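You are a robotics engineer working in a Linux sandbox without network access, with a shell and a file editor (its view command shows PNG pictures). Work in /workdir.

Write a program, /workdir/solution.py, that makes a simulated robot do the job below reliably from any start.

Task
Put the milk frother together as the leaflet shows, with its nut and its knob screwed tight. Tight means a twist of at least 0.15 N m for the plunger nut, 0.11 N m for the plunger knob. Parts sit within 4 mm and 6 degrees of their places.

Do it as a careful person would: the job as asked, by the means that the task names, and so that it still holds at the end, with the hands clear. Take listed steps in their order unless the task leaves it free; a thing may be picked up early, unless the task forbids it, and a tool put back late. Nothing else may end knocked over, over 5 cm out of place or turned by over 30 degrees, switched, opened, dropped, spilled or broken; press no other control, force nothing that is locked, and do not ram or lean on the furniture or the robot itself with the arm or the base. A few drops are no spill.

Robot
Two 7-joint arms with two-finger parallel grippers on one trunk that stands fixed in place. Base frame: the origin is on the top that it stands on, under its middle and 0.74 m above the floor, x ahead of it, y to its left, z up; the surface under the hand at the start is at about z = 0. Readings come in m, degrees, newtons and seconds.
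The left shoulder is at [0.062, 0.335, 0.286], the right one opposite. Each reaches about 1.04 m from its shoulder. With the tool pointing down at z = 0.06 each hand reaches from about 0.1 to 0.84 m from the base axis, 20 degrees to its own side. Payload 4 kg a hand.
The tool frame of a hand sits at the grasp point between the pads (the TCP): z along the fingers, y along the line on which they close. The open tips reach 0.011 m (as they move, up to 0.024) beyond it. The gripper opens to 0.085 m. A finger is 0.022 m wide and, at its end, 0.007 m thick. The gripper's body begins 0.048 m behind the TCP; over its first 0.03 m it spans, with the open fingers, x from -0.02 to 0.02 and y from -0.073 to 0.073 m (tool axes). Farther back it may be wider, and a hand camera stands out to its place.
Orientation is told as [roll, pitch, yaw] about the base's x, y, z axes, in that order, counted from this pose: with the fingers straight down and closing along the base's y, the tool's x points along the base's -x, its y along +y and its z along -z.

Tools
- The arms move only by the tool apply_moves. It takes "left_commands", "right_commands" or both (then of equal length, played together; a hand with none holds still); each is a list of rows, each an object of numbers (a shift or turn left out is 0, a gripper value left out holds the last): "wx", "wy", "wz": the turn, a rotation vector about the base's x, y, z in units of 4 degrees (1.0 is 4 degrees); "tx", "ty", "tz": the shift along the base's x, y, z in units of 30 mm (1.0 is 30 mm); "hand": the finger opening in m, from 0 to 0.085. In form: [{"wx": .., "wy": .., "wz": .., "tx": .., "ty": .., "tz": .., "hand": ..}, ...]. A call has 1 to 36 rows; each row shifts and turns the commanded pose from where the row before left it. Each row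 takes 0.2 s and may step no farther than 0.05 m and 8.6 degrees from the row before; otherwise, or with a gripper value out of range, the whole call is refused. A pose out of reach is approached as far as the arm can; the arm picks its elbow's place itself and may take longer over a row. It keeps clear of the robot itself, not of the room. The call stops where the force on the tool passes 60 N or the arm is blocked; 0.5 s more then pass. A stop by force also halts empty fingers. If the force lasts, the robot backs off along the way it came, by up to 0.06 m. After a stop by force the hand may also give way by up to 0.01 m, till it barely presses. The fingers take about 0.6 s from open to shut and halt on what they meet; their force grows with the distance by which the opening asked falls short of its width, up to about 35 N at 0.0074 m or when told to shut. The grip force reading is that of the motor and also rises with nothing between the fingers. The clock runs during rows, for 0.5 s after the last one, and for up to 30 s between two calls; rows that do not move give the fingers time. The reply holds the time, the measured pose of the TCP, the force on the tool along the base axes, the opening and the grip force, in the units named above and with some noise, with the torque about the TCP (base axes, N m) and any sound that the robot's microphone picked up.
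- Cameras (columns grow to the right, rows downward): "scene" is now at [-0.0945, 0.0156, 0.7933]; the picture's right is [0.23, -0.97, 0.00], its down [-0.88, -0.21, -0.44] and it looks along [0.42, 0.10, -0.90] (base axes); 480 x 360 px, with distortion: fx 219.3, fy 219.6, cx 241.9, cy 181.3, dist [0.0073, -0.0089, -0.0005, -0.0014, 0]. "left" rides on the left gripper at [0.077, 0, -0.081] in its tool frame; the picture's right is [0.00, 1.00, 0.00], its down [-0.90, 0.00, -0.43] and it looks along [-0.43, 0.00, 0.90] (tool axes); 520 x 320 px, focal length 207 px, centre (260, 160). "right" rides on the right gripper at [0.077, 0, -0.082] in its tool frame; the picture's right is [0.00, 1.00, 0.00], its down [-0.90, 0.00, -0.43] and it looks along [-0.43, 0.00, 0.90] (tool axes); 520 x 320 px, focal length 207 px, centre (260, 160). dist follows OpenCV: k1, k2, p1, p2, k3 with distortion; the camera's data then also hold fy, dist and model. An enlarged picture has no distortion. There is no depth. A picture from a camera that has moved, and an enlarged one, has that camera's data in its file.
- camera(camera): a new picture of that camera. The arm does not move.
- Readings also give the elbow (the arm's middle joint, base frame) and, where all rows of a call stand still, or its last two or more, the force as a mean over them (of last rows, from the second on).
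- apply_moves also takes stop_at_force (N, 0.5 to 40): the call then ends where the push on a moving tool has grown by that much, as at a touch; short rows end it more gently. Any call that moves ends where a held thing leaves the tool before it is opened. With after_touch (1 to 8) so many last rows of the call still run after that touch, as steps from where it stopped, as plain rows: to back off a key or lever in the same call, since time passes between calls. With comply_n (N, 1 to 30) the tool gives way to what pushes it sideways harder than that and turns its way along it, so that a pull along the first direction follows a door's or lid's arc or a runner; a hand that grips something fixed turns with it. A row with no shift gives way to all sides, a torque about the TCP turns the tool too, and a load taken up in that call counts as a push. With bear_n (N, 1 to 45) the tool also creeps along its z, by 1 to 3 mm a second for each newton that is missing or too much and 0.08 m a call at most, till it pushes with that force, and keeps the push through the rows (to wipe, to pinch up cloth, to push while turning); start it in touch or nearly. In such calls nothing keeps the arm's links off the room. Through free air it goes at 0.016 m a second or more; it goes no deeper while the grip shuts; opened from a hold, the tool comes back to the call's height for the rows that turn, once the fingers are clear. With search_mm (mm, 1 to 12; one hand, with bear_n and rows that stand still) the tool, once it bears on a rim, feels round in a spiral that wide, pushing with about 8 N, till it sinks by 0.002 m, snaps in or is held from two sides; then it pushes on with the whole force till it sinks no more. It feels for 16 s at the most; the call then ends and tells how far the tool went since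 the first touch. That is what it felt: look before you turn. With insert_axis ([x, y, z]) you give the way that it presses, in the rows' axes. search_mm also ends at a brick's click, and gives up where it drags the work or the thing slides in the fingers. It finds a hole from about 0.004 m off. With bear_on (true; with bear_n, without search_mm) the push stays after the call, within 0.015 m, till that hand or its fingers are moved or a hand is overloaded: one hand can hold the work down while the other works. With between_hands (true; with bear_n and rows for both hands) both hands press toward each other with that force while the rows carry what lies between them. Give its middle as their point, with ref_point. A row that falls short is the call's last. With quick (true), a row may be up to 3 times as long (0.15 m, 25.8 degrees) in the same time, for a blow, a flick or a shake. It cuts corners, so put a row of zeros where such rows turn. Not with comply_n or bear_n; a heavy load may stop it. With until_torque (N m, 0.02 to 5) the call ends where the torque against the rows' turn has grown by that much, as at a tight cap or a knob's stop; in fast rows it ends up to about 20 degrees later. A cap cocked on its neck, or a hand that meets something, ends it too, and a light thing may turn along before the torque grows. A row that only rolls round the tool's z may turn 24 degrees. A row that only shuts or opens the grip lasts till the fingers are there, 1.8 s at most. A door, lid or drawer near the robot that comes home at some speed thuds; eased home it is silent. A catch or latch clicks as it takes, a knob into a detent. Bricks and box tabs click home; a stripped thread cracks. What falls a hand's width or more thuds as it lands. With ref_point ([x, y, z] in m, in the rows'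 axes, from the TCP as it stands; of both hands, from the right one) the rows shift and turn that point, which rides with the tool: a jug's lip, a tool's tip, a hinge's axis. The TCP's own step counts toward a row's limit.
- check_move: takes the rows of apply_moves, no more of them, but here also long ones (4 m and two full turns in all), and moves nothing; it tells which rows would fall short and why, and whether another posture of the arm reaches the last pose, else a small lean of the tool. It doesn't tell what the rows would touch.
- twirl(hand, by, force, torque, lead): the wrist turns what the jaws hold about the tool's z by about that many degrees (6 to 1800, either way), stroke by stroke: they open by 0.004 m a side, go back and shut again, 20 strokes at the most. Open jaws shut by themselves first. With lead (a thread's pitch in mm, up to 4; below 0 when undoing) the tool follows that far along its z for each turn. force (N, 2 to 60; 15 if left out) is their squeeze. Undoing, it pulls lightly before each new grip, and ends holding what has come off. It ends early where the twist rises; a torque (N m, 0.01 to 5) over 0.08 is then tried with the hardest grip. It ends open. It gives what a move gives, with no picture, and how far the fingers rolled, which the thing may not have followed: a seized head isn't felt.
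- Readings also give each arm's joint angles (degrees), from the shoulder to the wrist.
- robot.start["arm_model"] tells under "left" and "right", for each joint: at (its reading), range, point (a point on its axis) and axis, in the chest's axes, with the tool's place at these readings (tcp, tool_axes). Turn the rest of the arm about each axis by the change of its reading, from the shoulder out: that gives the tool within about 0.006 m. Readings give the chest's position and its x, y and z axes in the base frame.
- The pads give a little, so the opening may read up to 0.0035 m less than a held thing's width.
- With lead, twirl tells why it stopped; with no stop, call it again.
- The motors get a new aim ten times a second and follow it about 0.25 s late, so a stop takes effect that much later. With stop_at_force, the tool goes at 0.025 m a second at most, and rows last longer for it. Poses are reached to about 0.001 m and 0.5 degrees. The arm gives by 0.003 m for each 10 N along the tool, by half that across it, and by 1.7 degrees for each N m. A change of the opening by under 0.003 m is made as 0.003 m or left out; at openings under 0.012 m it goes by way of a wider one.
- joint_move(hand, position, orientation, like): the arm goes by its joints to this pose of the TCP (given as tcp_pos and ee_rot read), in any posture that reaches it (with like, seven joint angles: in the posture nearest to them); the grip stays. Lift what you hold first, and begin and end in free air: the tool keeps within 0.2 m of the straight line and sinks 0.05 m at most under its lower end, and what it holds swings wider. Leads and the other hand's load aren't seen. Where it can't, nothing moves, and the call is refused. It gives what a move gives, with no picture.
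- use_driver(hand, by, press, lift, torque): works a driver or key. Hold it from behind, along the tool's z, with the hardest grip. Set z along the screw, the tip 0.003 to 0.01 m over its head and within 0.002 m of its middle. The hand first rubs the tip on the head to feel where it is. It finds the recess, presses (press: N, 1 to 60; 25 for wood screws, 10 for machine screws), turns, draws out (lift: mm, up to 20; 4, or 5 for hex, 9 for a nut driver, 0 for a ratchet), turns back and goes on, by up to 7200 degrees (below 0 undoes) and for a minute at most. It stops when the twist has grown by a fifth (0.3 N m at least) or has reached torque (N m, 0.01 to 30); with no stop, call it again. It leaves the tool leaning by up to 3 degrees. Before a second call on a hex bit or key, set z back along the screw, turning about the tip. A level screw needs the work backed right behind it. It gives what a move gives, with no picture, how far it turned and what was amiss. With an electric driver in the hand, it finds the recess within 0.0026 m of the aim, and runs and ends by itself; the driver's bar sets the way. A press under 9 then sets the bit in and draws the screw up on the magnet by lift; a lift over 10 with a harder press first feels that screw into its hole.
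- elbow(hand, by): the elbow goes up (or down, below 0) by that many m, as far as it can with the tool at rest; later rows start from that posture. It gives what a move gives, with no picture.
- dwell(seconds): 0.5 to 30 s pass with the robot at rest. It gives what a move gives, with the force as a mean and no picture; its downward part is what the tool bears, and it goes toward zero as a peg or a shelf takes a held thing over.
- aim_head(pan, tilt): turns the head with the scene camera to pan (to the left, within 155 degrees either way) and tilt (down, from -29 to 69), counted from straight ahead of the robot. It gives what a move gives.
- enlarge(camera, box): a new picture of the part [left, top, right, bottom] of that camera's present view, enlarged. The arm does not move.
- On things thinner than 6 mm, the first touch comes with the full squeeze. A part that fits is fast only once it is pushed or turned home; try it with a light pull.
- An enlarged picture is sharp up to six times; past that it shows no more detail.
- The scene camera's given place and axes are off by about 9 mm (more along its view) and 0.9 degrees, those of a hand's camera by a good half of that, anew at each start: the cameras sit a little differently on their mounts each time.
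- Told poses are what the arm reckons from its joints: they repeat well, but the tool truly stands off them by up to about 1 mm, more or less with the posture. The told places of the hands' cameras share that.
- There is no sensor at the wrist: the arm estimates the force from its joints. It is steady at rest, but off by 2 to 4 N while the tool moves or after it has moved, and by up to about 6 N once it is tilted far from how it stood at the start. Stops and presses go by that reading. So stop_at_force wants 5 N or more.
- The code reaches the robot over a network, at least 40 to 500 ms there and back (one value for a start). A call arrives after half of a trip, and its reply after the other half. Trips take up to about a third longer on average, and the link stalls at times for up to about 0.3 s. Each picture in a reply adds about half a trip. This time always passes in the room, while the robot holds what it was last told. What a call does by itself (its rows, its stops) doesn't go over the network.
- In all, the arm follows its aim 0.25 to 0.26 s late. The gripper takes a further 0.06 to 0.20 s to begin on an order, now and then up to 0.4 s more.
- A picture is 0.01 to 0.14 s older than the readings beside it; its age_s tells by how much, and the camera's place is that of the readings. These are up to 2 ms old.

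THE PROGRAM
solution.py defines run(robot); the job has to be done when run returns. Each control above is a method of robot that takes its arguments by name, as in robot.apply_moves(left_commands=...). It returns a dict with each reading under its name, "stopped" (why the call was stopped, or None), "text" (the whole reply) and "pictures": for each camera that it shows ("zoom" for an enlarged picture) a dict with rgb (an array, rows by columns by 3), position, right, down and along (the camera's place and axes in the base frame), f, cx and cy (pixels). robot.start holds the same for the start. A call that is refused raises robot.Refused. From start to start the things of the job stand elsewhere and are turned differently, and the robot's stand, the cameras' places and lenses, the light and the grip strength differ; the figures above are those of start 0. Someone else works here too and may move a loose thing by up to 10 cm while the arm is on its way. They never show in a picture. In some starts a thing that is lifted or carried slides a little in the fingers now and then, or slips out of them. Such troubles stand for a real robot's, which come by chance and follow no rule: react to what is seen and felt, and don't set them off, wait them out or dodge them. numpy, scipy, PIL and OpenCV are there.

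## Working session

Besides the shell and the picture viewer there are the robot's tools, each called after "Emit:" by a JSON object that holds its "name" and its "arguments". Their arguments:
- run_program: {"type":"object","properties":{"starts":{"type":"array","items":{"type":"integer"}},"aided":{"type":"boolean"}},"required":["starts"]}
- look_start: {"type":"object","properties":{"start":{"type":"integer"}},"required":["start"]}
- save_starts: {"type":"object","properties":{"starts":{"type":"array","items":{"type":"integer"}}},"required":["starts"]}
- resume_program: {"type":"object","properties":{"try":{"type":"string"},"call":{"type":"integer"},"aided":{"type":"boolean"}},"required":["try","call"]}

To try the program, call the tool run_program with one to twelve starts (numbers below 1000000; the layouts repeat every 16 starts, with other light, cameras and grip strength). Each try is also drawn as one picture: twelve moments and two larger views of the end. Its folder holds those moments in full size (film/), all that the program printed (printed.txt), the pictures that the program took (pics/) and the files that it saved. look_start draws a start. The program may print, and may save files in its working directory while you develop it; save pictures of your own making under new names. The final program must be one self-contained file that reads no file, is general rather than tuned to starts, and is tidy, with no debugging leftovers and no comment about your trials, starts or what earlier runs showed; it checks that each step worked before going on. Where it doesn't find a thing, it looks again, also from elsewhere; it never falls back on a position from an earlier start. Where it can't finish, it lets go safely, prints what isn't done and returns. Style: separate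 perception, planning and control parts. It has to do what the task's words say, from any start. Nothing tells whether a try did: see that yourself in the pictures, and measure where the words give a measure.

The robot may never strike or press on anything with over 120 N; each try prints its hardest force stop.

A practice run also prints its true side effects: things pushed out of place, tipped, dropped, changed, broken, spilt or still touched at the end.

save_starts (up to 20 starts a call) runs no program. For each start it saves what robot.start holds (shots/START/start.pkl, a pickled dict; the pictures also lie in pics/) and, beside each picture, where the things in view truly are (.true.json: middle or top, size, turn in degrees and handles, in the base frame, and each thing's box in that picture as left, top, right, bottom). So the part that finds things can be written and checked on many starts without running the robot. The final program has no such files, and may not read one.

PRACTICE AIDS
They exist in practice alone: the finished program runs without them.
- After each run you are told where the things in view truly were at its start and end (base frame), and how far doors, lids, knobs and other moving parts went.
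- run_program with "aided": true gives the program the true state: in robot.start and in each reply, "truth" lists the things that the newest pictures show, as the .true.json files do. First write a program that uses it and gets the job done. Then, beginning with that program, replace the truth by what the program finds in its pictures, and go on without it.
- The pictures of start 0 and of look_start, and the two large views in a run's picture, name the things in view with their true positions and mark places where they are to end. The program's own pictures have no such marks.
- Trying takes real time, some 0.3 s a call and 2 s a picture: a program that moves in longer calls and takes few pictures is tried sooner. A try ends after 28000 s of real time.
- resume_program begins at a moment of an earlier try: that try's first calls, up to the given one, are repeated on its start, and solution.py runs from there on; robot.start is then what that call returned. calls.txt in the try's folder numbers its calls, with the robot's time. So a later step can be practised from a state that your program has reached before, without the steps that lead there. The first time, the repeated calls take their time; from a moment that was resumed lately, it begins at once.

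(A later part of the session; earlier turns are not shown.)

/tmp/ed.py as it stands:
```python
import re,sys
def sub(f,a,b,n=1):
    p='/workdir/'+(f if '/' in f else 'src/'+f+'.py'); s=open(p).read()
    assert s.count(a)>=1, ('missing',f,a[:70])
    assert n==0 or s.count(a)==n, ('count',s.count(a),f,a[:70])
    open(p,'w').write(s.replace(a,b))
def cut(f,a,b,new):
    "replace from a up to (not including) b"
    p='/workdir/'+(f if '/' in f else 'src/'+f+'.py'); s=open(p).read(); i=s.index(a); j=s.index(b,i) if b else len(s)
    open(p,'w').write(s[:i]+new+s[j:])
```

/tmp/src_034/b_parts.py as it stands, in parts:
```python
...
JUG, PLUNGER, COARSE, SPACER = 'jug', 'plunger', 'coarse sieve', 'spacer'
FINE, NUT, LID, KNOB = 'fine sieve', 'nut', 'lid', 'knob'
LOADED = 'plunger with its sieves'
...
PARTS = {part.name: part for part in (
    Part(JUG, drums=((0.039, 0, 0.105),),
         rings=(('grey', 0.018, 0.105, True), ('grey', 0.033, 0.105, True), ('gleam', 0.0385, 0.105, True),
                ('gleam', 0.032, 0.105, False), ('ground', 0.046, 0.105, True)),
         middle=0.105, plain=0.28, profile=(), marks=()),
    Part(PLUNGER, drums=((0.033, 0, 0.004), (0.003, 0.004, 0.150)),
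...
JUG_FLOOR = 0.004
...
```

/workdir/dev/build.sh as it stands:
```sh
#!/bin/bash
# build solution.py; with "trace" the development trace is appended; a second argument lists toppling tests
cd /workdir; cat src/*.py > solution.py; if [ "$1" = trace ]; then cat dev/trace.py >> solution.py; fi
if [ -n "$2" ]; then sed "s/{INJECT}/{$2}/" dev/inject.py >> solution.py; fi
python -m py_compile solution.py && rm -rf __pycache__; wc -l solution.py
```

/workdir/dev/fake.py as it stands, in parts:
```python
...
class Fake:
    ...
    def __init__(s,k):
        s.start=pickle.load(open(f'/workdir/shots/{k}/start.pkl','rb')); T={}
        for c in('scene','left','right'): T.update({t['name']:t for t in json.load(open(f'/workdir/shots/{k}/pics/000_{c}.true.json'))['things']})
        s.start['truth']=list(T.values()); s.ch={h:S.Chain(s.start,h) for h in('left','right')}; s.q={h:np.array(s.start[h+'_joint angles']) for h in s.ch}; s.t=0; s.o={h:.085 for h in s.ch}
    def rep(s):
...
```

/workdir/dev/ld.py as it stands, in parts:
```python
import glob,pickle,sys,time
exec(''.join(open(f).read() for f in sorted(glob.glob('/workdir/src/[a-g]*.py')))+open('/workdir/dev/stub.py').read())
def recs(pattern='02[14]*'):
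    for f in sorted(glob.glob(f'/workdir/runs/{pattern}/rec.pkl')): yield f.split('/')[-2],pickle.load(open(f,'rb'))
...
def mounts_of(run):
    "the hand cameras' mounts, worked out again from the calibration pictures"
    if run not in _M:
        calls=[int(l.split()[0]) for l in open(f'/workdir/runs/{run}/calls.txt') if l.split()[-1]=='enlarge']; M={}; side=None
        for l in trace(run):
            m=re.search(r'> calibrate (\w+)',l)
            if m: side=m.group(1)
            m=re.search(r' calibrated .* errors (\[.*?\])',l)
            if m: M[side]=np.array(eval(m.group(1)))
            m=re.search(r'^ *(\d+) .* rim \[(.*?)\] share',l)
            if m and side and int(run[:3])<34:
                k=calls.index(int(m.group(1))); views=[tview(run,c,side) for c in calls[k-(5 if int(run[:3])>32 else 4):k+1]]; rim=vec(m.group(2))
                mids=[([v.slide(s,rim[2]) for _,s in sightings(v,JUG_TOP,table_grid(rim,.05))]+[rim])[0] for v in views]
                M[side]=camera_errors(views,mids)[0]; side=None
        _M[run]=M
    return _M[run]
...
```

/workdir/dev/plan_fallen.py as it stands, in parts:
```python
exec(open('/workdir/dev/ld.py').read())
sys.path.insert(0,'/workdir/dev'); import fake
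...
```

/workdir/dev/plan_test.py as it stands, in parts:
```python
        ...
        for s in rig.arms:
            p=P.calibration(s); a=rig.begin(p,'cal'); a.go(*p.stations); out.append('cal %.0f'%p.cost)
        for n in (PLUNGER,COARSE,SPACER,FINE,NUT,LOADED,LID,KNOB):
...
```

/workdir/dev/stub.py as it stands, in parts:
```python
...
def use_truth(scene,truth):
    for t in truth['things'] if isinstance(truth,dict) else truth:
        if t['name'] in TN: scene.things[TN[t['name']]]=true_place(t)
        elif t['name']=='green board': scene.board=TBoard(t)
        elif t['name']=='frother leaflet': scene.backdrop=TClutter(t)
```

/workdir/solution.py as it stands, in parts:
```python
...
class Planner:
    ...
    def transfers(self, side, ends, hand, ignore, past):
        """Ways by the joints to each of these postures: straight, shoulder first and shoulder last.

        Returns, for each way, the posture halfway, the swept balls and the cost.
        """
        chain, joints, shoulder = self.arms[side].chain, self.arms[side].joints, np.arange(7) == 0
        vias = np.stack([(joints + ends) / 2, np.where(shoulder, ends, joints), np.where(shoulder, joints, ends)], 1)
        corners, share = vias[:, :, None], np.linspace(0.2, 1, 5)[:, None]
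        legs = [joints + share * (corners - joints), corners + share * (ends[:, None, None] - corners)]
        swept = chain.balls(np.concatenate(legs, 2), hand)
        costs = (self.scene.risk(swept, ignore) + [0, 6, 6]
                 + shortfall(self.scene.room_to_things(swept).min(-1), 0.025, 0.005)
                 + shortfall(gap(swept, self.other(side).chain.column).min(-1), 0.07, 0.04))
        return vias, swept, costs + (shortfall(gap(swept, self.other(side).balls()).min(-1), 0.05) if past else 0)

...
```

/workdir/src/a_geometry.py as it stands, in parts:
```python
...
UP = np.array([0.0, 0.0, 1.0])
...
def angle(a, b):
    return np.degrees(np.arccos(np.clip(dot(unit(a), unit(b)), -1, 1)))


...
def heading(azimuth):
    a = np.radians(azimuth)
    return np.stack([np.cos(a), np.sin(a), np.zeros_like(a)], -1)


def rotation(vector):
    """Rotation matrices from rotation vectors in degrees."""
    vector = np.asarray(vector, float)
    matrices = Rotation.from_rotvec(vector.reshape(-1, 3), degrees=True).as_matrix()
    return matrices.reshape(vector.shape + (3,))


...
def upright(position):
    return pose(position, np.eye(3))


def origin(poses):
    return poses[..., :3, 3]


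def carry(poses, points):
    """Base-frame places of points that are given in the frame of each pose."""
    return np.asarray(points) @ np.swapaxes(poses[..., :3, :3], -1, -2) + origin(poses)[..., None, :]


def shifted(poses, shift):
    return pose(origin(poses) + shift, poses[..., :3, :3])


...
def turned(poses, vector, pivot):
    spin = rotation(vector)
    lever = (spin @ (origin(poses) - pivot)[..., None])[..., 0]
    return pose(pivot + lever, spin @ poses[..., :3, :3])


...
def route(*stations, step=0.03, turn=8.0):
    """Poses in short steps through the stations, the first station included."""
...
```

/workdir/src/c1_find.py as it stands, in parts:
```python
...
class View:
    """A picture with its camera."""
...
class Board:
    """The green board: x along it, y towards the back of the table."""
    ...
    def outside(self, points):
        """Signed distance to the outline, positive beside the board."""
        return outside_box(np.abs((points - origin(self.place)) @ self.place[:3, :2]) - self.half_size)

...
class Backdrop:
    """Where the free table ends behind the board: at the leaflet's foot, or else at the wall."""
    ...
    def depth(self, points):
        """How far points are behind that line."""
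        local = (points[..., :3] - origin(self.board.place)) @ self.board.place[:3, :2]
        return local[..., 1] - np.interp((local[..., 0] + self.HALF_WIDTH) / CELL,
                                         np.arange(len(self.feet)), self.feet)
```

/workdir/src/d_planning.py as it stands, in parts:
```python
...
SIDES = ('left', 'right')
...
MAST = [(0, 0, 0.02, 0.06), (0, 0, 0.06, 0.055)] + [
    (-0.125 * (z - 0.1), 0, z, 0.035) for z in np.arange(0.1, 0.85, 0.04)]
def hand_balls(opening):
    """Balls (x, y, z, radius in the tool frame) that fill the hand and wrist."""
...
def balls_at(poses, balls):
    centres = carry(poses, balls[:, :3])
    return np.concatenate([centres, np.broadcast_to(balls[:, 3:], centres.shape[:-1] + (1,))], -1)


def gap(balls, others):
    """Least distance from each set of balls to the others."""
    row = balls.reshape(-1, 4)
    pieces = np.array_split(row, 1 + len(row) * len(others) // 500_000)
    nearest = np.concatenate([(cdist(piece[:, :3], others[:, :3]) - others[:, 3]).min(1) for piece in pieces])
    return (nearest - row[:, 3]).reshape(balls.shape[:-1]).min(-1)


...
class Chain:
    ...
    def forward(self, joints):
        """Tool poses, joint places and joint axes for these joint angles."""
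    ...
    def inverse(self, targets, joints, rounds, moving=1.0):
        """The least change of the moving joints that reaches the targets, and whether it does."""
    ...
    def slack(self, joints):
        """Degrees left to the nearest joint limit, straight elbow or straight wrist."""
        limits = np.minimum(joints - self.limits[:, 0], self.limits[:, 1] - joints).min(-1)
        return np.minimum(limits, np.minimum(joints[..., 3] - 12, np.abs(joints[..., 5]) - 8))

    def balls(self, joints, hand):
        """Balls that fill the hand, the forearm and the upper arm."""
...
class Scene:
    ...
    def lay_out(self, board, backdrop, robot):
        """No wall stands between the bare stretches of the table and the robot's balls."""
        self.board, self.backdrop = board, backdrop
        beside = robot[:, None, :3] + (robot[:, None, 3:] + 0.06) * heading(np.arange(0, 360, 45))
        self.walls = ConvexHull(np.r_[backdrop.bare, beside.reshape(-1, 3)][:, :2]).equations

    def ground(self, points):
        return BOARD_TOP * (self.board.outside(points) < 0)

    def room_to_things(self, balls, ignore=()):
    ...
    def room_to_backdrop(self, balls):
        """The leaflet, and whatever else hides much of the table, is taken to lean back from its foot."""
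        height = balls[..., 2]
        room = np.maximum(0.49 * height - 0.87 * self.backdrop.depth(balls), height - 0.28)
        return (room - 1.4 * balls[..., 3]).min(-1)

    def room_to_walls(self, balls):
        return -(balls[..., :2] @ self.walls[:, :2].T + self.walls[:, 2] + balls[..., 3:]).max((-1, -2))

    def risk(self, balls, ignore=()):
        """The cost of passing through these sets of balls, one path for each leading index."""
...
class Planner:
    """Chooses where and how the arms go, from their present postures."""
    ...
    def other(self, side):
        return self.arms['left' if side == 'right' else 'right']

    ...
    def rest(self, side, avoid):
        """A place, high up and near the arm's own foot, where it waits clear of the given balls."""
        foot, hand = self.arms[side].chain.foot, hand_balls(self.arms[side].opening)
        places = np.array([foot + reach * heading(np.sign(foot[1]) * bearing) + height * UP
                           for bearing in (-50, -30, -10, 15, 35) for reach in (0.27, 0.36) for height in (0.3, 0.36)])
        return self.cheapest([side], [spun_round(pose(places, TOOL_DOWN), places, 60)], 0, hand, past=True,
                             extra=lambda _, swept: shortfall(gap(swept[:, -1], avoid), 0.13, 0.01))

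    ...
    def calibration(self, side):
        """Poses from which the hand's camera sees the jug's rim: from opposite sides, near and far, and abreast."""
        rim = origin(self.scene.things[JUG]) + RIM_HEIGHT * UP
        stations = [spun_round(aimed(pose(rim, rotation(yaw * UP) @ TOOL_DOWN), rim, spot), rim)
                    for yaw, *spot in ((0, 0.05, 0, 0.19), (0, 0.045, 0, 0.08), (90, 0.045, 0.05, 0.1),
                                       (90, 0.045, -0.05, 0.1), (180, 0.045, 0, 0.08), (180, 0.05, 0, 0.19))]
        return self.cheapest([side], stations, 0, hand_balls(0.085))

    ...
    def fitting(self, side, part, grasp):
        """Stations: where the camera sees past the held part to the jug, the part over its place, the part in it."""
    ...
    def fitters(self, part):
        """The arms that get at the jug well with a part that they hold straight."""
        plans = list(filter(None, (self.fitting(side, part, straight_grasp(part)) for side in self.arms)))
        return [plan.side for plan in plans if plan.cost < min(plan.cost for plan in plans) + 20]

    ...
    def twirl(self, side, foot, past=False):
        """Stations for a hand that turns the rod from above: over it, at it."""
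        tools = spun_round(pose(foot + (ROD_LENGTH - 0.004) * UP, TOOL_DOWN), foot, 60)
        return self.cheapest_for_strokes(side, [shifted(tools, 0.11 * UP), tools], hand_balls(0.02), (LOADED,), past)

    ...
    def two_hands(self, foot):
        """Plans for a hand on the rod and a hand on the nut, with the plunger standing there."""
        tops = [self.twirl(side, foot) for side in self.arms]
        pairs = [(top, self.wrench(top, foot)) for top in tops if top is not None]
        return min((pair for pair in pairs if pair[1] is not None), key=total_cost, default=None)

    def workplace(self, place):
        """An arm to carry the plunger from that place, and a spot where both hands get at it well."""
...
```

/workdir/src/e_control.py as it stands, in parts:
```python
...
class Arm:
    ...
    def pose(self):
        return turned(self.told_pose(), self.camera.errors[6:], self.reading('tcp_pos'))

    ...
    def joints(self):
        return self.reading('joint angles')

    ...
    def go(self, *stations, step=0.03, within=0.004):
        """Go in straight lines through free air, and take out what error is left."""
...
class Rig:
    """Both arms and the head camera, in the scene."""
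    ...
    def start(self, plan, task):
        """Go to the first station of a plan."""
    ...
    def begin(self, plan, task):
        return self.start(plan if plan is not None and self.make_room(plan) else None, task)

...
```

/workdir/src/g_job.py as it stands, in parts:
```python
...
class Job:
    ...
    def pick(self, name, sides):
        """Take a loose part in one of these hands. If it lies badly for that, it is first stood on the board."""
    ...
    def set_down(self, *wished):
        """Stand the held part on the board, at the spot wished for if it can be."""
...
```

```bash
cd /workdir; cat > dev/plan_random.py <<'EOF'
exec(open('/workdir/dev/ld.py').read())
sys.path.insert(0,'/workdir/dev'); import fake
HEAD={int(n.split('start')[1])%16:[r for r in rec if r['cam']=='scene'][0]['picture'] for n,rec in recs()}
def scatter(sc,rng):
    B=sc.board.place; sc.things={}
    def put(n,mean,spread,gapmin=.001):
        while True:
            p=carry(B,[np.r_[mean+rng.uniform(-1,1,2)*spread,0]])[0]; part=PARTS[n]; r=part.radius
            o=sc.board.outside(p)
            if -.3*r<o<r or (n in(JUG,PLUNGER) and o>-r): continue
            pl=pose(p+sc.ground(p)*UP,rotation(rng.uniform(0,360)*UP))
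            if part.reversible and rng.random()<.25:
                pl=pose(p+(sc.ground(p)+r)*UP,rotation(rng.uniform(0,360)*UP)@rotation([90,0,0])); pl=shifted(pl,-part.middle*pl[:3,2])
            ring=np.c_[p+np.r_[r*heading(np.arange(0,360,15)),np.zeros((1,3))]+(sc.ground(p)+.003)*UP,np.zeros(25)]
            if n==JUG: ring=np.r_[ring,[(*carry(pl,[(.06,0,.02)])[0],.02)]]
            if sc.room_to_things(ring)>gapmin and sc.backdrop.depth(ring).max()<0 and gap(ring,np.array(MAST))>.02: sc.things[n]=pl; return
    put(JUG,np.zeros(2),(.045,.045)); put(PLUNGER,np.array([-.11,.04]),(.07,.04),.005)
    for n,m,s in((COARSE,(-.22,.04),(.1,.09)),(FINE,(-.1,-.02),(.23,.09)),(LID,(.17,.04),(.09,.06)),(SPACER,(0,.02),(.33,.12)),(NUT,(.08,.02),(.24,.12)),(KNOB,(.17,.02),(.15,.13))): put(n,np.array(m),s)
for seed in map(int,sys.argv[1:]):
    k=seed%16; F=fake.Fake(k); rig=Rig(F); sc=rig.scene; P=rig.planner; use_truth(sc,F.start['truth']); t=time.time(); out=[]; n='-'
    try:
        for a in rig.arms.values(): a.go(shifted(a.pose,(.36-origin(a.pose)[2])*UP))
        v=View(HEAD.get(int(k),F.start['pictures']['scene'])); b=Board(v); tb=sc.board.place; sc.lay_out(b,Backdrop(v,b),np.r_[[(*a.chain.foot,.13) for a in rig.arms.values()],rig.balls()])
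        b.place=tb; b.half_size=np.array([.23,.105]); scatter(sc,np.random.default_rng(seed))
        for s in rig.arms:
            p=P.calibration(s); a=rig.begin(p,'cal'); a.go(*p.stations); out.append('cal %.0f'%p.cost)
        for n in (PLUNGER,COARSE,SPACER,FINE,NUT,LOADED,LID,KNOB):
            if n==LOADED:
                sd,spot=P.workplace(sc.things[PLUNGER]); p=P.pick([sd],LOADED,sc.things[PLUNGER]); a=rig.begin(p,'out'); g=np.linalg.inv(p.stations[-1])@sc.things.pop(PLUNGER)
                p2=P.set_down(a.side,PARTS[LOADED],g,spot[None]); rig.begin(p2,'down'); sc.things[LOADED]=upright(spot)
                top,w=P.two_hands(spot); S=rig.begin(w,'side'); T=rig.start(P.twirl(top.side,spot,True),'top'); S.go(*w.stations[1:]); S.go(w.stations[0])
                out.append('two %.0f %.0f'%(top.cost,w.cost))
            fs=P.fitters(PARTS[n]) or SIDES; p=P.pick(fs,n,sc.things[n]) or (out.append('OTHER') or P.pick(SIDES,n,sc.things[n])); a=rig.begin(p,n); g=np.linalg.inv(p.stations[-1])@sc.things.pop(n)
            lean=angle(g[:3,2],-UP); lean=min(lean,180-lean); out.append('%s %.0f'%(n[:4],p.cost)+(' L%.0f'%lean if lean>1 else ''))
            if lean>PARTS[n].lean or a.side not in fs: continue
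            if g[2,2]>0: g=turned(g,180*g[:3,0],carry(g,[PARTS[n].middle*UP])[0])
            q=P.fitting(a.side,PARTS[n],g); rig.begin(q,'fit '+n); out[-1]+='/%.0f'%q.cost
            if n in(PLUNGER,LOADED): sc.things[PLUNGER]=upright(origin(sc.things[JUG])+JUG_FLOOR*UP)
    except Trouble as e:
        out.append('TROUBLE '+str(e)+' '+str({m[:4]:((origin(q)-origin(tb))@tb[:3,:2]*1000).round().astype(int).tolist() for m,q in sc.things.items()}))
    print(seed,' | '.join(out),flush=True)
EOF
(OMP_NUM_THREADS=1 OPENBLAS_NUM_THREADS=1 timeout 560 python3 dev/plan_random.py $(seq 0 2 70) > /tmp/pr0.txt 2>&1 &) ; OMP_NUM_THREADS=1 OPENBLAS_NUM_THREADS=1 timeout 560 python3 dev/plan_random.py $(seq 1 2 71) > /tmp/pr1.txt 2>&1; sleep 5; cat /tmp/pr0.txt /tmp/pr1.txt | wc -l; cat /tmp/pr0.txt /tmp/pr1.txt | grep -E "TROUBLE|OTHER|LIMIT|Error| [0-9]{3}|[ /][4-9][0-9]" | cut -c1-330
```

```text
68
2 cal 10 | cal 10 | plun 5 L10/2 | coar 6/3 | spac 54 L70 | fine 12 L10/1 | nut 4/3 | two 9 8 | plun 3/1 | lid 1/2 | knob 2/2
4 cal 10 | cal 9 | plun 2/2 | coar 2/2 | spac 42 L65 | fine 3/2 | nut 69 L70 | two 5 10 | plun 3/2 | lid 2/1 | knob 1/5
8 TROUBLE no way was found to cal {'jug': [-16, 44], 'plun': [-119, 30], 'coar': [-269, -17], 'fine': [44, -34], 'lid': [186, 53], 'spac': [-319, -56], 'nut': [136, 2], 'knob': [119, -85]}
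10 cal 14 | cal 10 | plun 2/5 | coar 3/8 | spac 35 L50 | fine 2/7 | nut 111 L90 | two 8 3 | plun 3/3 | lid 6 L10/2 | knob 2/4
16 cal 11 | cal 12 | plun 3/2 | coar 3/3 | spac 5/2 | fine 15/1 | nut 47 L10/0 | two 7 8 | plun 1/2 | lid 3/3 | knob 3/3
18 cal 8 | cal 10 | plun 2/1 | coar 3/2 | spac 41 L60 | fine 1/2 | nut 41 L70 | two 15 3 | plun 3/1 | lid 2/1 | knob 6/5
20 cal 9 | cal 10 | plun 2/2 | coar 3/3 | spac 79 L55 | fine 2/2 | nut 21/1 | two 6 5 | plun 3/2 | lid 2/1 | knob 4/6
22 cal 16 | cal 10 | plun 3/6 | coar 9 L10/5 | spac 23 L35/3 | fine 9 L10/6 | nut 82 L45 | two 7 8 | plun 0/6 | lid 2/8 | knob 2/3
48 cal 10 | cal 13 | plun 5 L10/2 | coar 5/2 | spac 64 L60 | fine 6/2 | nut 8/2 | two 3 10 | plun 1/1 | lid 2/3 | knob 6/4
50 cal 9 | cal 10 | plun 2/2 | coar 3/3 | spac 10 L10/1 | fine 4/2 | nut 39 L65 | two 6 3 | plun 3/1 | lid 3/2 | knob 53 L20
1 cal 3 | cal 9 | plun 2/1 | coar 13 L20/3 | spac 47 L80 | fine 6/2 | nut 5/1 | two 8 6 | plun 0/2 | lid 6/2 | knob 2/8
3 cal 10 | cal 10 | plun 5/5 | coar 2/2 | spac 7/3 | fine 3/1 | nut 43 L55 | two 9 6 | plun 3/1 | lid 2/2 | knob 1/9
5 cal 19 | cal 10 | plun 1/2 | coar 3/3 | spac 5/2 | fine 2/1 | nut 1/1 | two 6 3 | plun 3/1 | lid 2/2 | knob 44 L20
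19 cal 9 | cal 10 | plun 1/2 | coar 3/2 | spac 37 L55 | fine 8 L10/1 | OTHER | TROUBLE no way was found to nut {'jug': [-7, 38], 'lid': [157, -5], 'nut': [48, 14], 'knob': [211, -83], 'plun': [-7, 38]}
21 cal 11 | cal 9 | plun 2/2 | coar 3/2 | spac 53 L60 | fine 2/1 | OTHER | TROUBLE no way was found to nut {'jug': [25, 10], 'lid': [198, 33], 'nut': [81, 26], 'knob': [212, -38], 'plun': [25, 10]}
23 cal 6 | cal 8 | plun 2/2 | coar 18 L30/2 | spac 9 L10/1 | fine 5/1 | nut 49 L35/2 | two 7 6 | plun 0/2 | lid 4/1 | knob 5/8
27 cal 16 | cal 9 | plun 7 L10/2 | coar 4/14 | spac 62 L75 | fine 6 L10/1 | nut 5/13 | two 9 12 | plun 1/7 | lid 2/9 | knob 3/3
29 cal 15 | cal 10 | plun 6 L10/2 | coar 7 L10/5 | spac 2/9 | OTHER | TROUBLE no way was found to fine sieve {'jug': [-40, 1], 'fine': [-40, -76], 'lid': [156, -17], 'nut': [205, 133], 'knob': [89, -40], 'plun': [-40, 1]}
45 cal 10 | cal 9 | plun 2/2 | coar 7 L10/3 | spac 56 L60 | fine 12 L20/4 | nut 3/3 | two 2 9 | plun 0/2 | lid 2/2 | knob 7/7
47 cal 11 | cal 10 | plun 2/2 | coar 2/2 | spac 44 L75 | fine 4/2 | nut 5/2 | two 11 3 | plun 3/1 | lid 2/2 | knob 13/4
49 cal 3 | cal 9 | plun 2/2 | coar 15 L30/1 | OTHER | TROUBLE no way was found to spacer {'jug': [-12, 8], 'fine': [99, -8], 'lid': [105, 75], 'spac': [-308, -76], 'nut': [251, 61], 'knob': [191, -94], 'plun': [-12, 8]}
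51 cal 9 | cal 9 | plun 5/5 | coar 3/2 | spac 54 L65 | fine 2/3 | nut 11/1 | two 5 3 | plun 3/2 | lid 2/1 | knob 2/5
53 cal 4 | cal 9 | plun 5 L10/2 | coar 5/7 | spac 57 L35/5 | fine 2/2 | nut 2/2 | two 2 12 | plun 1/1 | lid 2/3 | knob 4/8
57 cal 4 | cal 9 | plun 2/1 | coar 2/2 | spac 40 L70 | fine 2/1 | nut 6/3 | two 7 3 | plun 3/1 | lid 1/2 | knob 2/4
65 cal 3 | cal 9 | plun 2/2 | coar 6 L10/3 | spac 45 L60 | fine 6 L10/1 | nut 2/1 | two 9 12 | plun 0/2 | lid 2/1 | knob 10/9
71 cal 6 | cal 7 | plun 2/2 | coar 7 L10/3 | spac 42 L65 | fine 3/2 | nut 5 L10/1 | two 16 2 | plun 0/2 | lid 2/1 | knob 9/3
```

```bash
cd /workdir; cat dev/dbg_plan.py | head -30; cat > /tmp/d2.py <<'EOF'
src=open('/workdir/dev/plan_random.py').read()
src=src.replace("    except Trouble as e:\n","    except Trouble as e:\n        dbg(locals())\n")
def dbg(L):
    sc,P,rig=L['sc'],L['P'],L['rig']; B=sc.board.place
    print('handle bearing in board frame',np.degrees(np.arctan2(*(sc.things[JUG][:3,0]@B[:3,1::-1]))))
    def cheapest(sides,stations,costs,hand,ignore=(),**k):
        st=np.stack(np.broadcast_arrays(*stations)).reshape(len(stations),-1,4,4); balls=balls_at(route(*st),hand); bulk=balls[...,hand[:,3]>.01,:]
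        cols=dict(cost=np.ravel(costs)+np.zeros(st.shape[1]),things=sc.room_to_things(balls,ignore).min(-1)*1e3,ground=(bulk[...,2]-bulk[...,3]-sc.ground(bulk[...,:3])).min((-1,-2))*1e3,back=sc.room_to_backdrop(bulk).min(-1)*1e3,mast=gap(balls,np.array(MAST)).min(-1)*1e3,walls=sc.room_to_walls(bulk).min(-1)*1e3,colL=gap(balls,rig.arms['left'].chain.column).min(-1)*1e3,colR=gap(balls,rig.arms['right'].chain.column).min(-1)*1e3,risk=sc.risk(balls,ignore))
        o=np.argsort(cols['risk']+cols['cost'])[:6]
        for k,v in cols.items(): print('   ',k,v[o].round())
        print('    slant',angle(st[-1,o,:3,2],-UP).round())
    P.cheapest=cheapest
    n=L['n']
    P.calibration(L['s']) if n=='-' else P.pick(SIDES,n,sc.things[n])
    print(L['s'],rig.arms[L['s']].joints)
exec(src)
EOF
python3 /tmp/d2.py 8 19 21 29 49 2>&1 | cut -c1-200
```

```text
def dbg_cheapest(self, sides, stations, costs, hand, ignore=(), swivels=(0,), extra=None, past=False):
    stations = np.stack(np.broadcast_arrays(*stations)).reshape(len(stations), -1, 4, 4)
    routes = route(*stations); balls = balls_at(routes, hand); sc=self.scene
    def terms(b):
        bulk = b[..., b.reshape(-1, *b.shape[-2:])[0, :, 3] > 0.01, :]
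        return dict(things=sc.room_to_things(b, ignore).min(-1), floor=(bulk[..., 2] - bulk[..., 3] - sc.ground(bulk[..., :3])).min((-1, -2)),
          ceil=CEILING - (bulk[..., 2] + bulk[..., 3]).max((-1, -2)), back=sc.room_to_backdrop(bulk).min(-1), mast=gap(b, np.array(MAST)).min(-1), walls=sc.room_to_walls(b).min(-1))
    costs = np.ravel(costs) + sc.risk(balls, ignore)
    for side in sides:
        chain, joints, column = self.arms[side].chain, self.arms[side].joints, self.other(side).chain.column
        rough = (costs + shortfall(gap(balls, chain.column).min(-1), 0.06, 0.025) + shortfall(gap(balls, column).min(-1), 0.09, 0.04))
        short = np.argsort(rough)[:min(150, np.sum(rough < IMPOSSIBLE))]
        print(side,'routes',len(routes),'short',len(short))
        if not len(short):
            T=terms(balls); i=np.argmin(rough); print('   ',{k:round(float(v[i]),3) for k,v in T.items()},gap(balls, chain.column).min(-1)[i],gap(balls, column).min(-1)[i]); continue
        starts, index = chain.postures(routes[short, 0], swivels, joints)
        print('   postures',len(index))
        if not len(index): continue
        index = short[index]
        paths, through = chain.follow(routes[index], starts)
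        swept = chain.balls(paths, hand)
        parts=dict(rough=rough[index],risk=sc.risk(swept, ignore),thr=IMPOSSIBLE * ~through,col=shortfall(gap(swept, column).min(-1), 0.07, 0.04),slack=shortfall(chain.slack(paths).min(-1), 14, 2),time=np.abs(starts - joints).max(-1) / JOINT_SPEED + np.abs(starts[:, 2]) / 30,extra=(0*rough[index] if extra is None else extra(starts,swept)))
        tot=sum(parts.values()); T=terms(swept); few=np.argsort(tot)[:3]; _,sw,tolls=self.transfers(side,starts[few],hand,ignore,past); T2=terms(sw)
        for n,i in enumerate(few):
            print('   ',round(tot[i]),{k:round(float(v[i])) for k,v in parts.items()},{k:round(float(v[i]),3) for k,v in T.items()},starts[i].round(),'tolls',tolls[n].round())
            if tolls[n].min()>20: print('         ',{k:v[n].round(3) for k,v in T2.items()},'other',gap(sw[n],self.other(side).balls()).min(-1).round(3))
handle bearing in board frame -110.264098145214
    cost [0. 0. 0. 0. 0. 0.]
    things [32. 31. 29. 26. 26. 27.]
    ground [175. 175. 175. 175. 175. 175.]
    back [111. 114. 119. 125. 117. 113.]
    mast [250. 240. 228. 225. 233. 251.]
    walls [263. 267. 273. 283. 275. 268.]
    colL [173. 186. 203. 214. 219. 207.]
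    colR [399. 395. 387. 377. 365. 357.]
    risk [0. 0. 0. 0. 0. 0.]
    slant [0. 0. 0. 0. 0. 0.]
left [112.6 -36.5  74.   93.1  35.2  96.9 142.6]
8 TROUBLE no way was found to cal {'jug': [-16, 44], 'plun': [-119, 30], 'coar': [-269, -17], 'fine': [44, -34], 'lid': [186, 53], 'spac': [-319, -56], 'nut': [136, 2], 'knob': [119, -85]}
handle bearing in board frame -129.40680435661847
    cost [12. 13. 14. 34. 35. 35.]
    things [-14. -14. -15. -11. -11. -11.]
    ground [ 8. 10. 11. 14. 15. 15.]
    back [132. 131. 131.  32.  59.  29.]
    mast [168. 166. 164. 167. 165. 165.]
    walls [222. 234. 249. 113. 142. 142.]
    colL [-32. -42. -52. 239. 227. 243.]
    colR [402. 401. 401. 187. 191. 191.]
    risk [547. 547. 551. 539. 540. 540.]
    slant [66. 61. 56. 42. 38. 38.]
right [ 49.7  -5.8   0.  102.2   0.   83.6 130.3]
19 cal 9 | cal 10 | plun 1/2 | coar 3/2 | spac 37 L55 | fine 8 L10/1 | OTHER | TROUBLE no way was found to nut {'jug': [-7, 38], 'lid': [157, -5], 'nut': [48, 14], 'knob': [211, -83], 'plun': [-7, 38]
handle bearing in board frame 30.52842854703303
    cost [12. 13. 14.  8. 10. 12.]
    things [-16. -16. -16. -21. -22. -23.]
    ground [ 8. 10. 11. 15. 17.  8.]
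    back [119. 119. 118. 121. 121. 129.]
    mast [ 66.  69.  65.  87.  93. 108.]
    walls [239. 258. 280. 229. 246. 214.]
    colL [ 47.  56.  66.   9.   8. -32.]
    colR [326. 324. 321. 334. 333. 347.]
    risk [552. 553. 553. 571. 573. 577.]
    slant [66. 61. 56. 65. 60. 66.]
right [57.  24.8  0.  80.8 -0.  74.4 99.1]
21 cal 11 | cal 9 | plun 2/2 | coar 3/2 | spac 53 L60 | fine 2/1 | OTHER | TROUBLE no way was found to nut {'jug': [25, 10], 'lid': [198, 33], 'nut': [81, 26], 'knob': [212, -38], 'plun': [25, 10]}
handle bearing in board frame -83.07574933330385
    cost [ 9.  9. 11. 11. 13. 13.]
    things [0. 0. 0. 0. 0. 0.]
    ground [21. 21. 21. 21. 21. 21.]
    back [212. 212. 213. 213. 214. 214.]
    mast [158. 158. 155. 155. 152. 152.]
    walls [358. 358. 326. 326. 295. 295.]
    colL [-26. -17. -30. -30. -37. -37.]
    colR [436. 436. 436. 436. 437. 437.]
    risk [16. 16. 16. 16. 16. 16.]
    slant [20. 20. 25. 25. 30. 30.]
right [ 9.8  6.5  0.  89.8 -0.  83.7 50.2]
29 cal 15 | cal 10 | plun 6 L10/2 | coar 7 L10/5 | spac 2/9 | OTHER | TROUBLE no way was found to fine sieve {'jug': [-40, 1], 'fine': [-40, -76], 'lid': [156, -17], 'nut': [205, 133], 'knob': [89, -4
handle bearing in board frame -128.8979236928927
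    cost [0. 0. 0. 0. 0. 0.]
    things [142. 149. 163. 179. 172. 168.]
    ground [16. 16. 16. 16. 16. 16.]
    back [257. 228. 220. 222. 230. 237.]
    mast [222. 215. 215. 221. 233. 249.]
    walls [245. 245. 245. 245. 236. 231.]
    colL [-46. -39. -35. -49. -57. -64.]
    colR [515. 515. 521. 533. 540. 547.]
    risk [0. 0. 0. 0. 0. 0.]
    slant [0. 0. 0. 0. 0. 0.]
right [ 29.7  -5.8   0.  102.2   0.   83.6 150.3]
49 cal 3 | cal 9 | plun 2/2 | coar 15 L30/1 | OTHER | TROUBLE no way was found to spacer {'jug': [-12, 8], 'fine': [99, -8], 'lid': [105, 75], 'spac': [-308, -76], 'nut': [251, 61], 'knob': [191, -94]
```

```bash
cd /workdir; cat > /tmp/d3.py <<'EOF'
src=open('/workdir/dev/plan_random.py').read()
src=src.replace("    except Trouble as e:\n","    except Trouble as e:\n        dbg(locals())\n")
def dbg(L):
    exec(open('/workdir/dev/dbg_plan.py').read(),globals())
    sc,P,rig=L['sc'],L['P'],L['rig']
    Planner.cheapest=dbg_cheapest
    n=L['n']
    P.calibration(L['s']) if n=='-' else P.pick(SIDES,n,sc.things[n])
exec(src)
EOF
python3 /tmp/d3.py 8 2>&1 | cut -c1-420
```

```text
left routes 24 short 24
   postures 32
    5 {'rough': 0, 'risk': 0, 'thr': 0, 'col': 0, 'slack': 0, 'time': 5, 'extra': 0} {'things': 0.032, 'floor': 0.175, 'ceil': 0.014, 'back': 0.111, 'mast': 0.23, 'walls': 0.248} [ 30.  13.   0.  91.   0.  75. 150.] tolls [ 703. 1354. 1392.]
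          {'things': array([0.125, 0.125, 0.125]), 'floor': array([0.285, 0.282, 0.285]), 'ceil': array([-0.026, -0.026, -0.026]), 'back': array([0.163, 0.163, 0.163]), 'mast': array([ 0.253,  0.254, -0.076]), 'walls': array([ 0.114, -0.039,  0.157])} other [ 0.056  0.056 -0.007]
    5 {'rough': 0, 'risk': 0, 'thr': 0, 'col': 0, 'slack': 0, 'time': 5, 'extra': 0} {'things': 0.031, 'floor': 0.175, 'ceil': 0.014, 'back': 0.114, 'mast': 0.227, 'walls': 0.249} [ 28.  12.   0.  93.   0.  75. 137.] tolls [ 681. 1342. 1369.]
          {'things': array([0.124, 0.124, 0.124]), 'floor': array([0.285, 0.282, 0.285]), 'ceil': array([-0.024, -0.024, -0.024]), 'back': array([0.166, 0.166, 0.16 ]), 'mast': array([ 0.254,  0.255, -0.076]), 'walls': array([ 0.113, -0.042,  0.156])} other [ 0.074  0.074 -0.002]
    5 {'rough': 0, 'risk': 0, 'thr': 0, 'col': 0, 'slack': 0, 'time': 5, 'extra': 0} {'things': 0.029, 'floor': 0.175, 'ceil': 0.015, 'back': 0.119, 'mast': 0.223, 'walls': 0.25} [ 27.  11.   0.  94.   0.  74. 123.] tolls [ 655. 1324. 1325.]
          {'things': array([0.127, 0.127, 0.127]), 'floor': array([0.285, 0.282, 0.285]), 'ceil': array([-0.021, -0.021, -0.021]), 'back': array([0.172, 0.172, 0.16 ]), 'mast': array([ 0.255,  0.255, -0.07 ]), 'walls': array([ 0.112, -0.045,  0.155])} other [ 0.079  0.079 -0.002]
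8 TROUBLE no way was found to cal {'jug': [-16, 44], 'plun': [-119, 30], 'coar': [-269, -17], 'fine': [44, -34], 'lid': [186, 53], 'spac': [-319, -56], 'nut': [136, 2], 'knob': [119, -85]}
```

```bash
cd /workdir; cat > /tmp/d4.py <<'EOF'
exec(open('/workdir/dev/ld.py').read())
sys.path.insert(0,'/workdir/dev'); import fake
for k in range(16):
    F=fake.Fake(k); rig=Rig(F); o=[]
    for a in rig.arms.values():
        top=lambda: (a.balls()[:,2]+a.balls()[:,3]).max()
        t0=top(); z=origin(a.pose)[2]; a.go(shifted(a.pose,(.36-z)*UP)); o.append('z %.2f top %.3f -> %.3f %s'%(z,t0,top(),a.joints.round()))
    print(k,*o)
EOF
python3 /tmp/d4.py | cut -c1-200; for r in 034_start120 034_start116 034_start124; do grep -m4 -E "\. go |\. swing|start " runs/$r/trace.txt | cut -c1-200; done
```

```text
0 z 0.37 top 0.756 -> 0.755 [  22.    9.   46.   89.   -7.   84. -156.] z 0.32 top 0.716 -> 0.728 [ 52.  26.   1.  62.  -0.  91. 128.]
1 z 0.35 top 0.756 -> 0.756 [-15.  10. -39.  88.   6.  84. 156.] z 0.33 top 0.740 -> 0.741 [ -3.  19. -41.  79.  12.  87. 143.]
2 z 0.34 top 0.744 -> 0.745 [  27.   15.   60.   86.  -13.   86. -147.] z 0.31 top 0.729 -> 0.730 [ 48.  22.   0.  69.  -0.  89. 132.]
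3 z 0.32 top 0.755 -> 0.757 [  14.    8.   46.   90.   -6.   84. -148.] z 0.27 top 0.721 -> 0.728 [ 48.  24.  -2.  67.   1.  90. 130.]
4 z 0.32 top 0.732 -> 0.734 [   5.   20.   39.   76.  -12.   88. -148.] z 0.34 top 0.736 -> 0.737 [ 46.  20.   0.  73.  -0.  88. 134.]
5 z 0.38 top 0.747 -> 0.728 [131. -36.  73.  94.  34.  96. 123.] z 0.31 top 0.731 -> 0.733 [ 17.  22. -22.  72.   8.  88. 142.]
6 z 0.31 top 0.748 -> 0.750 [  -5.   13.   33.   84.   -7.   86. -143.] z 0.31 top 0.725 -> 0.728 [ 50.  24.   1.  67.  -0.  90. 131.]
7 z 0.37 top 0.741 -> 0.728 [-52.  26. -80.  86.  25.  90. 152.] z 0.38 top 0.750 -> 0.738 [ 46.  19.   1.  73.  -0.  88. 135.]
8 z 0.36 top 0.726 -> 0.728 [113. -36.  74.  93.  35.  97. 143.] z 0.38 top 0.751 -> 0.751 [ 40.  13.  -0.  82.   0.  85. 140.]
9 z 0.39 top 0.756 -> 0.748 [ 99. -16.  74.  99.  15.  85. 153.] z 0.35 top 0.747 -> 0.747 [ 34.  15. -10.  80.   3.  86. 136.]
10 z 0.38 top 0.760 -> 0.760 [  -4.    5.   26.   92.   -2.   84. -150.] z 0.27 top 0.713 -> 0.728 [ 52.  26.   0.  62.  -0.  91. 129.]
11 z 0.38 top 0.761 -> 0.760 [ -18.    4.   17.   92.   -1.   83. -144.] z 0.33 top 0.734 -> 0.735 [ 48.  20.   2.  72.  -1.  88. 134.]
12 z 0.37 top 0.743 -> 0.743 [  23.   16.   60.   85.  -14.   87. -144.] z 0.32 top 0.736 -> 0.738 [ 46.  19.   1.  73.  -0.  88. 134.]
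13 z 0.36 top 0.734 -> 0.734 [  -2.   20.   39.   75.  -13.   89. -141.] z 0.29 top 0.712 -> 0.728 [ 52.  27.   0.  61.  -0.  92. 128.]
14 z 0.38 top 0.753 -> 0.752 [  18.   11.   50.   88.   -9.   85. -148.] z 0.36 top 0.732 -> 0.731 [ 48.  22.   1.  69.  -0.  89. 132.]
15 z 0.33 top 0.761 -> 0.761 [  -2.    3.   22.   94.   -1.   83. -156.] z 0.31 top 0.720 -> 0.728 [ 51.  25.   0.  64.  -0.  90. 129.]
   1    1.3     . go left [404.3 363.5 360. ] tilt 180.0 -> None | at [404.4 363.7 359.8] tilt 179.9 open 0.0853 grip 0.1 F [-0.9 -0.3 -1.9] Tz -0.16 q [112. -38.  72.  94.  36.  98. 141.]
   2    2.8     . go right [374.4 -34.8 360. ] tilt 180.0 -> None | at [374.2 -35.1 360.5] tilt 180.0 open 0.0853 grip 0.0 F [ 0.9  0.7 -1.2] Tz -0.05 q [ 38.  16.  -7.  77.   2.  86. 135.]
   6    2.8       start make room Plan(right 1 [ 30.   6.   0.  90.  -0.  84. 150.])
   7   12.5       . swing right [ 371.9 -149.9  360. ] tilt 180.0 -> None | at [ 371.4 -150.7  359.8] tilt 179.9 open 0.0853 grip 0.0 F [0.  2.4 0.5] Tz 0.12 q [ 26.   6.  -4.  90.   0.  84. 150.]
   1    1.0     . go left [463.8 513.8 360. ] tilt 180.0 -> None | at [463.3 513.6 359.7] tilt 180.0 open 0.0853 grip 0.0 F [ 1.1  0.8 -0.6] Tz -0.21 q [  10.   23.   54.   76.  -18.   90. -138.]
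   2    2.0     . go right [376.2  -1.  360. ] tilt 180.0 -> None | at [376.4  -0.8 360.1] tilt 179.9 open 0.0853 grip 0.1 F [-0.8  0.   1.6] Tz 0.13 q [ 46.  20.  -0.  72.   0.  88. 134.]
   6    2.0       start make room Plan(right 1 [ 30.   6.   0.  90.  -0.  84. 150.])
   7    9.9       . swing right [ 371.8 -150.   360. ] tilt 180.0 -> None | at [ 371.4 -150.1  360.3] tilt 179.9 open 0.0853 grip 0.1 F [-1.6  1.8  1.3] Tz 0.04 q [ 32.   6.   2.  90.  -0.  84. 150.]
   1    1.1     . go left [400.3 482.6 360. ] tilt 180.0 -> None | at [399.9 482.9 360.3] tilt 180.0 open 0.0851 grip 0.0 F [-1.1 -0.1  0.3] Tz 0.07 q [  12.    9.   44.   89.   -6.   85. -148.]
   2    2.3     . go right [374.9  28.5 360. ] tilt 180.0 -> None | at [374.6  28.4 359.9] tilt 180.0 open 0.0851 grip 0.1 F [-0.3 -0.8 -0.5] Tz 0.16 q [ 49.  23.   1.  68.  -0.  89. 132.]
   6    2.3       start make room Plan(right 2 [ 30.   6.   0.  90.  -0.  84. 150.])
   7   12.3       . swing right [ 371.7 -150.1  360. ] tilt 180.0 -> None | at [ 371.1 -150.2  360.2] tilt 179.9 open 0.0851 grip 0.1 F [-0.3 -1.   0.9] Tz 0.19 q [ 33.   6.   3.  90.  -0.  84. 151.]
```

```bash
cd /workdir; python3 - <<'EOF'
exec(open('/tmp/ed.py').read())
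sub('d_planning','''straight, shoulder first and shoulder last.''','''straight, with the elbow more bent, shoulder first and last.''')
sub('d_planning','''        vias = np.stack([(joints + ends) / 2, np.where(shoulder, ends, joints), np.where(shoulder, joints, ends)], 1)
''','''        vias = np.stack([(joints + ends) / 2, (joints + ends) / 2 + 15 * (np.arange(7) == 3),
                         np.where(shoulder, ends, joints), np.where(shoulder, joints, ends)], 1)
''')
sub('d_planning','[0, 6, 6]','[0, 6, 6, 6]')
EOF
dev/build.sh; awk 'length>120' solution.py; cat > /tmp/d5.py <<'EOF'
src=open('/workdir/dev/plan_random.py').read()
src=src.replace("for n in (PLUNGER,COARSE,SPACER,FINE,NUT,LOADED,LID,KNOB):","for n in ():")
exec(src)
EOF
export OMP_NUM_THREADS=1 OPENBLAS_NUM_THREADS=1; (python3 /tmp/d5.py $(for k in 5 7; do seq $k 16 300; done) > /tmp/pr0.txt 2>&1 &); python3 /tmp/d5.py $(for k in 8 9; do seq $k 16 300; done) > /tmp/pr1.txt 2>&1; sleep 10; cat /tmp/pr0.txt /tmp/pr1.txt | cut -c1-60 | tr '\n' ';'
```

```text
2156 solution.py
5 cal 12 | cal 9;21 cal 11 | cal 9;37 cal 12 | cal 9;53 cal 4 | cal 9;69 cal 7 | cal 9;85 cal 4 | cal 9;101 cal 5 | cal 9;117 cal 4 | cal 9;133 cal 6 | cal 9;149 cal 3 | cal 9;165 cal 8 | cal 9;181 cal 10 | cal 9;197 cal 11 | cal 9;213 cal 12 | cal 9;229 cal 11 | cal 9;245 cal 5 | cal 9;261 cal 5 | cal 9;277 cal 3 | cal 9;293 cal 12 | cal 9;7 cal 6 | cal 8;23 cal 6 | cal 8;39 cal 6 | cal 7;55 cal 6 | cal 7;71 cal 6 | cal 7;87 cal 6 | cal 8;103 cal 6 | cal 7;119 cal 6 | cal 8;135 cal 6 | cal 7;151 cal 6 | cal 7;167 cal 5 | cal 7;183 cal 6 | cal 7;199 cal 6 | cal 8;215 cal 7 | cal 8;231 cal 6 | cal 8;247 cal 6 | cal 8;263 cal 6 | cal 7;279 cal 5 | cal 7;295 cal 6 | cal 10;8 cal 11 | cal 10;24 cal 5 | cal 9;40 cal 10 | cal 10;56 cal 6 |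 cal 9;72 cal 5 | cal 9;88 cal 11 | cal 9;104 cal 10 | cal 10;120 cal 6 | cal 9;136 cal 4 | cal 10;152 cal 4 | cal 9;168 cal 4 | cal 10;184 cal 5 | cal 9;200 cal 11 | cal 10;216 cal 10 | cal 10;232 cal 11 | cal 10;248 cal 11 | cal 10;264 cal 6 | cal 9;280 cal 10 | cal 9;296 cal 6 | cal 9;9 cal 4 | cal 9;25 cal 4 | cal 9;41 cal 4 | cal 10;57 cal 4 | cal 9;73 cal 4 | cal 10;89 cal 4 | cal 10;105 cal 4 | cal 10;121 cal 4 | cal 9;137 cal 4 | cal 9;153 cal 4 | cal 9;169 cal 4 | cal 10;185 cal 4 | cal 10;201 cal 4 | cal 9;217 cal 4 | cal 10;233 cal 4 | cal 9;249 cal 4 | cal 10;265 cal 4 | cal 9;281 cal 4 | cal 10;297 cal 4 | cal 9;
```

```bash
cd /workdir; cat > /tmp/d6.py <<'EOF'
src=open('/workdir/dev/plan_random.py').read()
src=src.replace("for n in (PLUNGER,COARSE,SPACER,FINE,NUT,LOADED,LID,KNOB):","for n in ():")
src=src.replace("rig=Rig(F);","mix(F,seed); rig=Rig(F);")
def mix(F,seed):
    rng=np.random.default_rng(seed+5000)
    for h in F.q:
        ch=F.ch[h]; q0=np.array(fake.Fake(rng.integers(16)).start[h+'_joint angles']); T=ch.forward(F.q[h])[0]
        T=shifted(T,rng.uniform(-1,1,3)*[.04,.06,.02]); q,ok=ch.inverse(T,q0,40)
        if ok and ch.slack(q)>0 and (ch.balls(q,hand_balls(.085))[:,2:].sum(1)).max()<.765: F.q[h]=q
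    r=F.rep(); r.pop('pictures'); F.start.update(r)
exec(src)
EOF
export OMP_NUM_THREADS=1 OPENBLAS_NUM_THREADS=1; (timeout 280 python3 /tmp/d6.py $(seq 0 2 250) > /tmp/pr0.txt 2>&1 &); timeout 280 python3 /tmp/d6.py $(seq 1 2 250) > /tmp/pr1.txt 2>&1; sleep 10; cat /tmp/pr0.txt /tmp/pr1.txt | wc -l;  cat /tmp/pr0.txt /tmp/pr1.txt | grep -vE "^[0-9]+ cal [12]?[0-9] \| cal [12]?[0-9]$" | cut -c1-160
```

```text
252
84 TROUBLE no way was found to cal {'jug': [21, 36], 'plun': [-56, 18], 'coar': [-190, 1], 'fine': [56, -71], 'lid': [155, 17], 'spac': [178, 101], 'nut': [192,
11 cal 17 | cal 32
75 cal 22 | cal 54
!!! LIMIT left [ 97. -36.  89.  83.  36.  96. 176.]
!!! LIMIT left [ 97. -36.  89.  83.  36.  96. 176.]
```

```bash
cd /workdir; cat > /tmp/d7.py <<'EOF'
s6=open('/tmp/d6.py').read().replace("exec(src)","")
exec(s6)
src=src.replace("    except Trouble as e:\n","    except Trouble as e:\n        dbg(locals())\n")
def dbg(L):
    exec(open('/workdir/dev/dbg_plan.py').read(),globals())
    sc,P,rig=L['sc'],L['P'],L['rig']
    for a in rig.arms.values(): print(a.joints.round(),'present risk',sc.risk(a.balls()[None]),sc.room_to_walls(a.balls()))
    p=P.calibration(L['s']); print(L['s'],p is None)
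    Planner.cheapest=dbg_cheapest
    if p is None: P.calibration(L['s'])
    else: P.rest(P.other(L['s']).side,p.swept)
exec(src)
EOF
python3 /tmp/d7.py 84 2>&1 | cut -c1-400 | head -12
```

```text
[118. -50.  86.  65.  54. 109. 169.] present risk 0.0 0.05541363918765801
[ 50.  24.  -1.  66.   0.  90. 130.] present risk 0.0 0.15176739289528332
left True
left routes 24 short 24
   postures 30
    5 {'rough': 0, 'risk': 0, 'thr': 0, 'col': 0, 'slack': 0, 'time': 5, 'extra': 0} {'things': 0.022, 'floor': 0.175, 'ceil': 0.013, 'back': 0.146, 'mast': 0.221, 'walls': 0.219} [ 37.  12.   0.  93.  -0.  75. 158.] tolls [2354. 1068. 4182. 2957.]
          {'things': array([0.125, 0.125, 0.125, 0.125]), 'floor': array([0.277, 0.277, 0.272, 0.282]), 'ceil': array([-0.104, -0.052, -0.104, -0.104]), 'back': array([0.205, 0.205, 0.205, 0.205]), 'mast': array([ 0.251,  0.251,  0.251, -0.047]), 'walls': array([ 0.05 ,  0.05 , -0.23 ,  0.102])} other [-0.063 -0.063 -0.063 -0.063]
    5 {'rough': 0, 'risk': 0, 'thr': 0, 'col': 0, 'slack': 0, 'time': 5, 'extra': 0} {'things': 0.02, 'floor': 0.175, 'ceil': 0.015, 'back': 0.159, 'mast': 0.191, 'walls': 0.223} [ 32.   9.   0.  97.  -0.  74. 118.] tolls [2096.  944. 4054. 2690.]
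          {'things': array([0.122, 0.122, 0.122, 0.122]), 'floor': array([0.277, 0.277, 0.272, 0.281]), 'ceil': array([-0.095, -0.044, -0.095, -0.095]), 'back': array([0.211, 0.211, 0.211, 0.208]), 'mast': array([ 0.255,  0.255,  0.255, -0.044]), 'walls': array([ 0.047,  0.047, -0.243,  0.099])} other [-0.026 -0.026 -0.026 -0.064]
    5 {'rough': 0, 'risk': 0, 'thr': 0, 'col': 0, 'slack': 0, 'time': 5, 'extra': 0} {'things': 0.027, 'floor': 0.175, 'ceil': 0.016, 'back': 0.164, 'mast': 0.189, 'walls': 0.224} [ 32.   7.   0.  99.  -0.  74. 103.] tolls [1983.  893. 3961. 2583.]
          {'things': array([0.126, 0.126, 0.126, 0.126]), 'floor': array([0.277, 0.277, 0.272, 0.281]), 'ceil': array([-0.091, -0.041, -0.091, -0.091]), 'back': array([0.223, 0.223, 0.223, 0.213]), 'mast': array([ 0.256,  0.256,  0.256, -0.047]), 'walls': array([ 0.046,  0.046, -0.245,  0.098])} other [-0.015 -0.015 -0.015 -0.054]
84 TROUBLE no way was found to cal {'jug': [21, 36], 'plun': [-56, 18], 'coar': [-190, 1], 'fine': [56, -71], 'lid': [155, 17], 'spac': [178, 101], 'nut': [192, -25], 'knob': [126, -51]}
```

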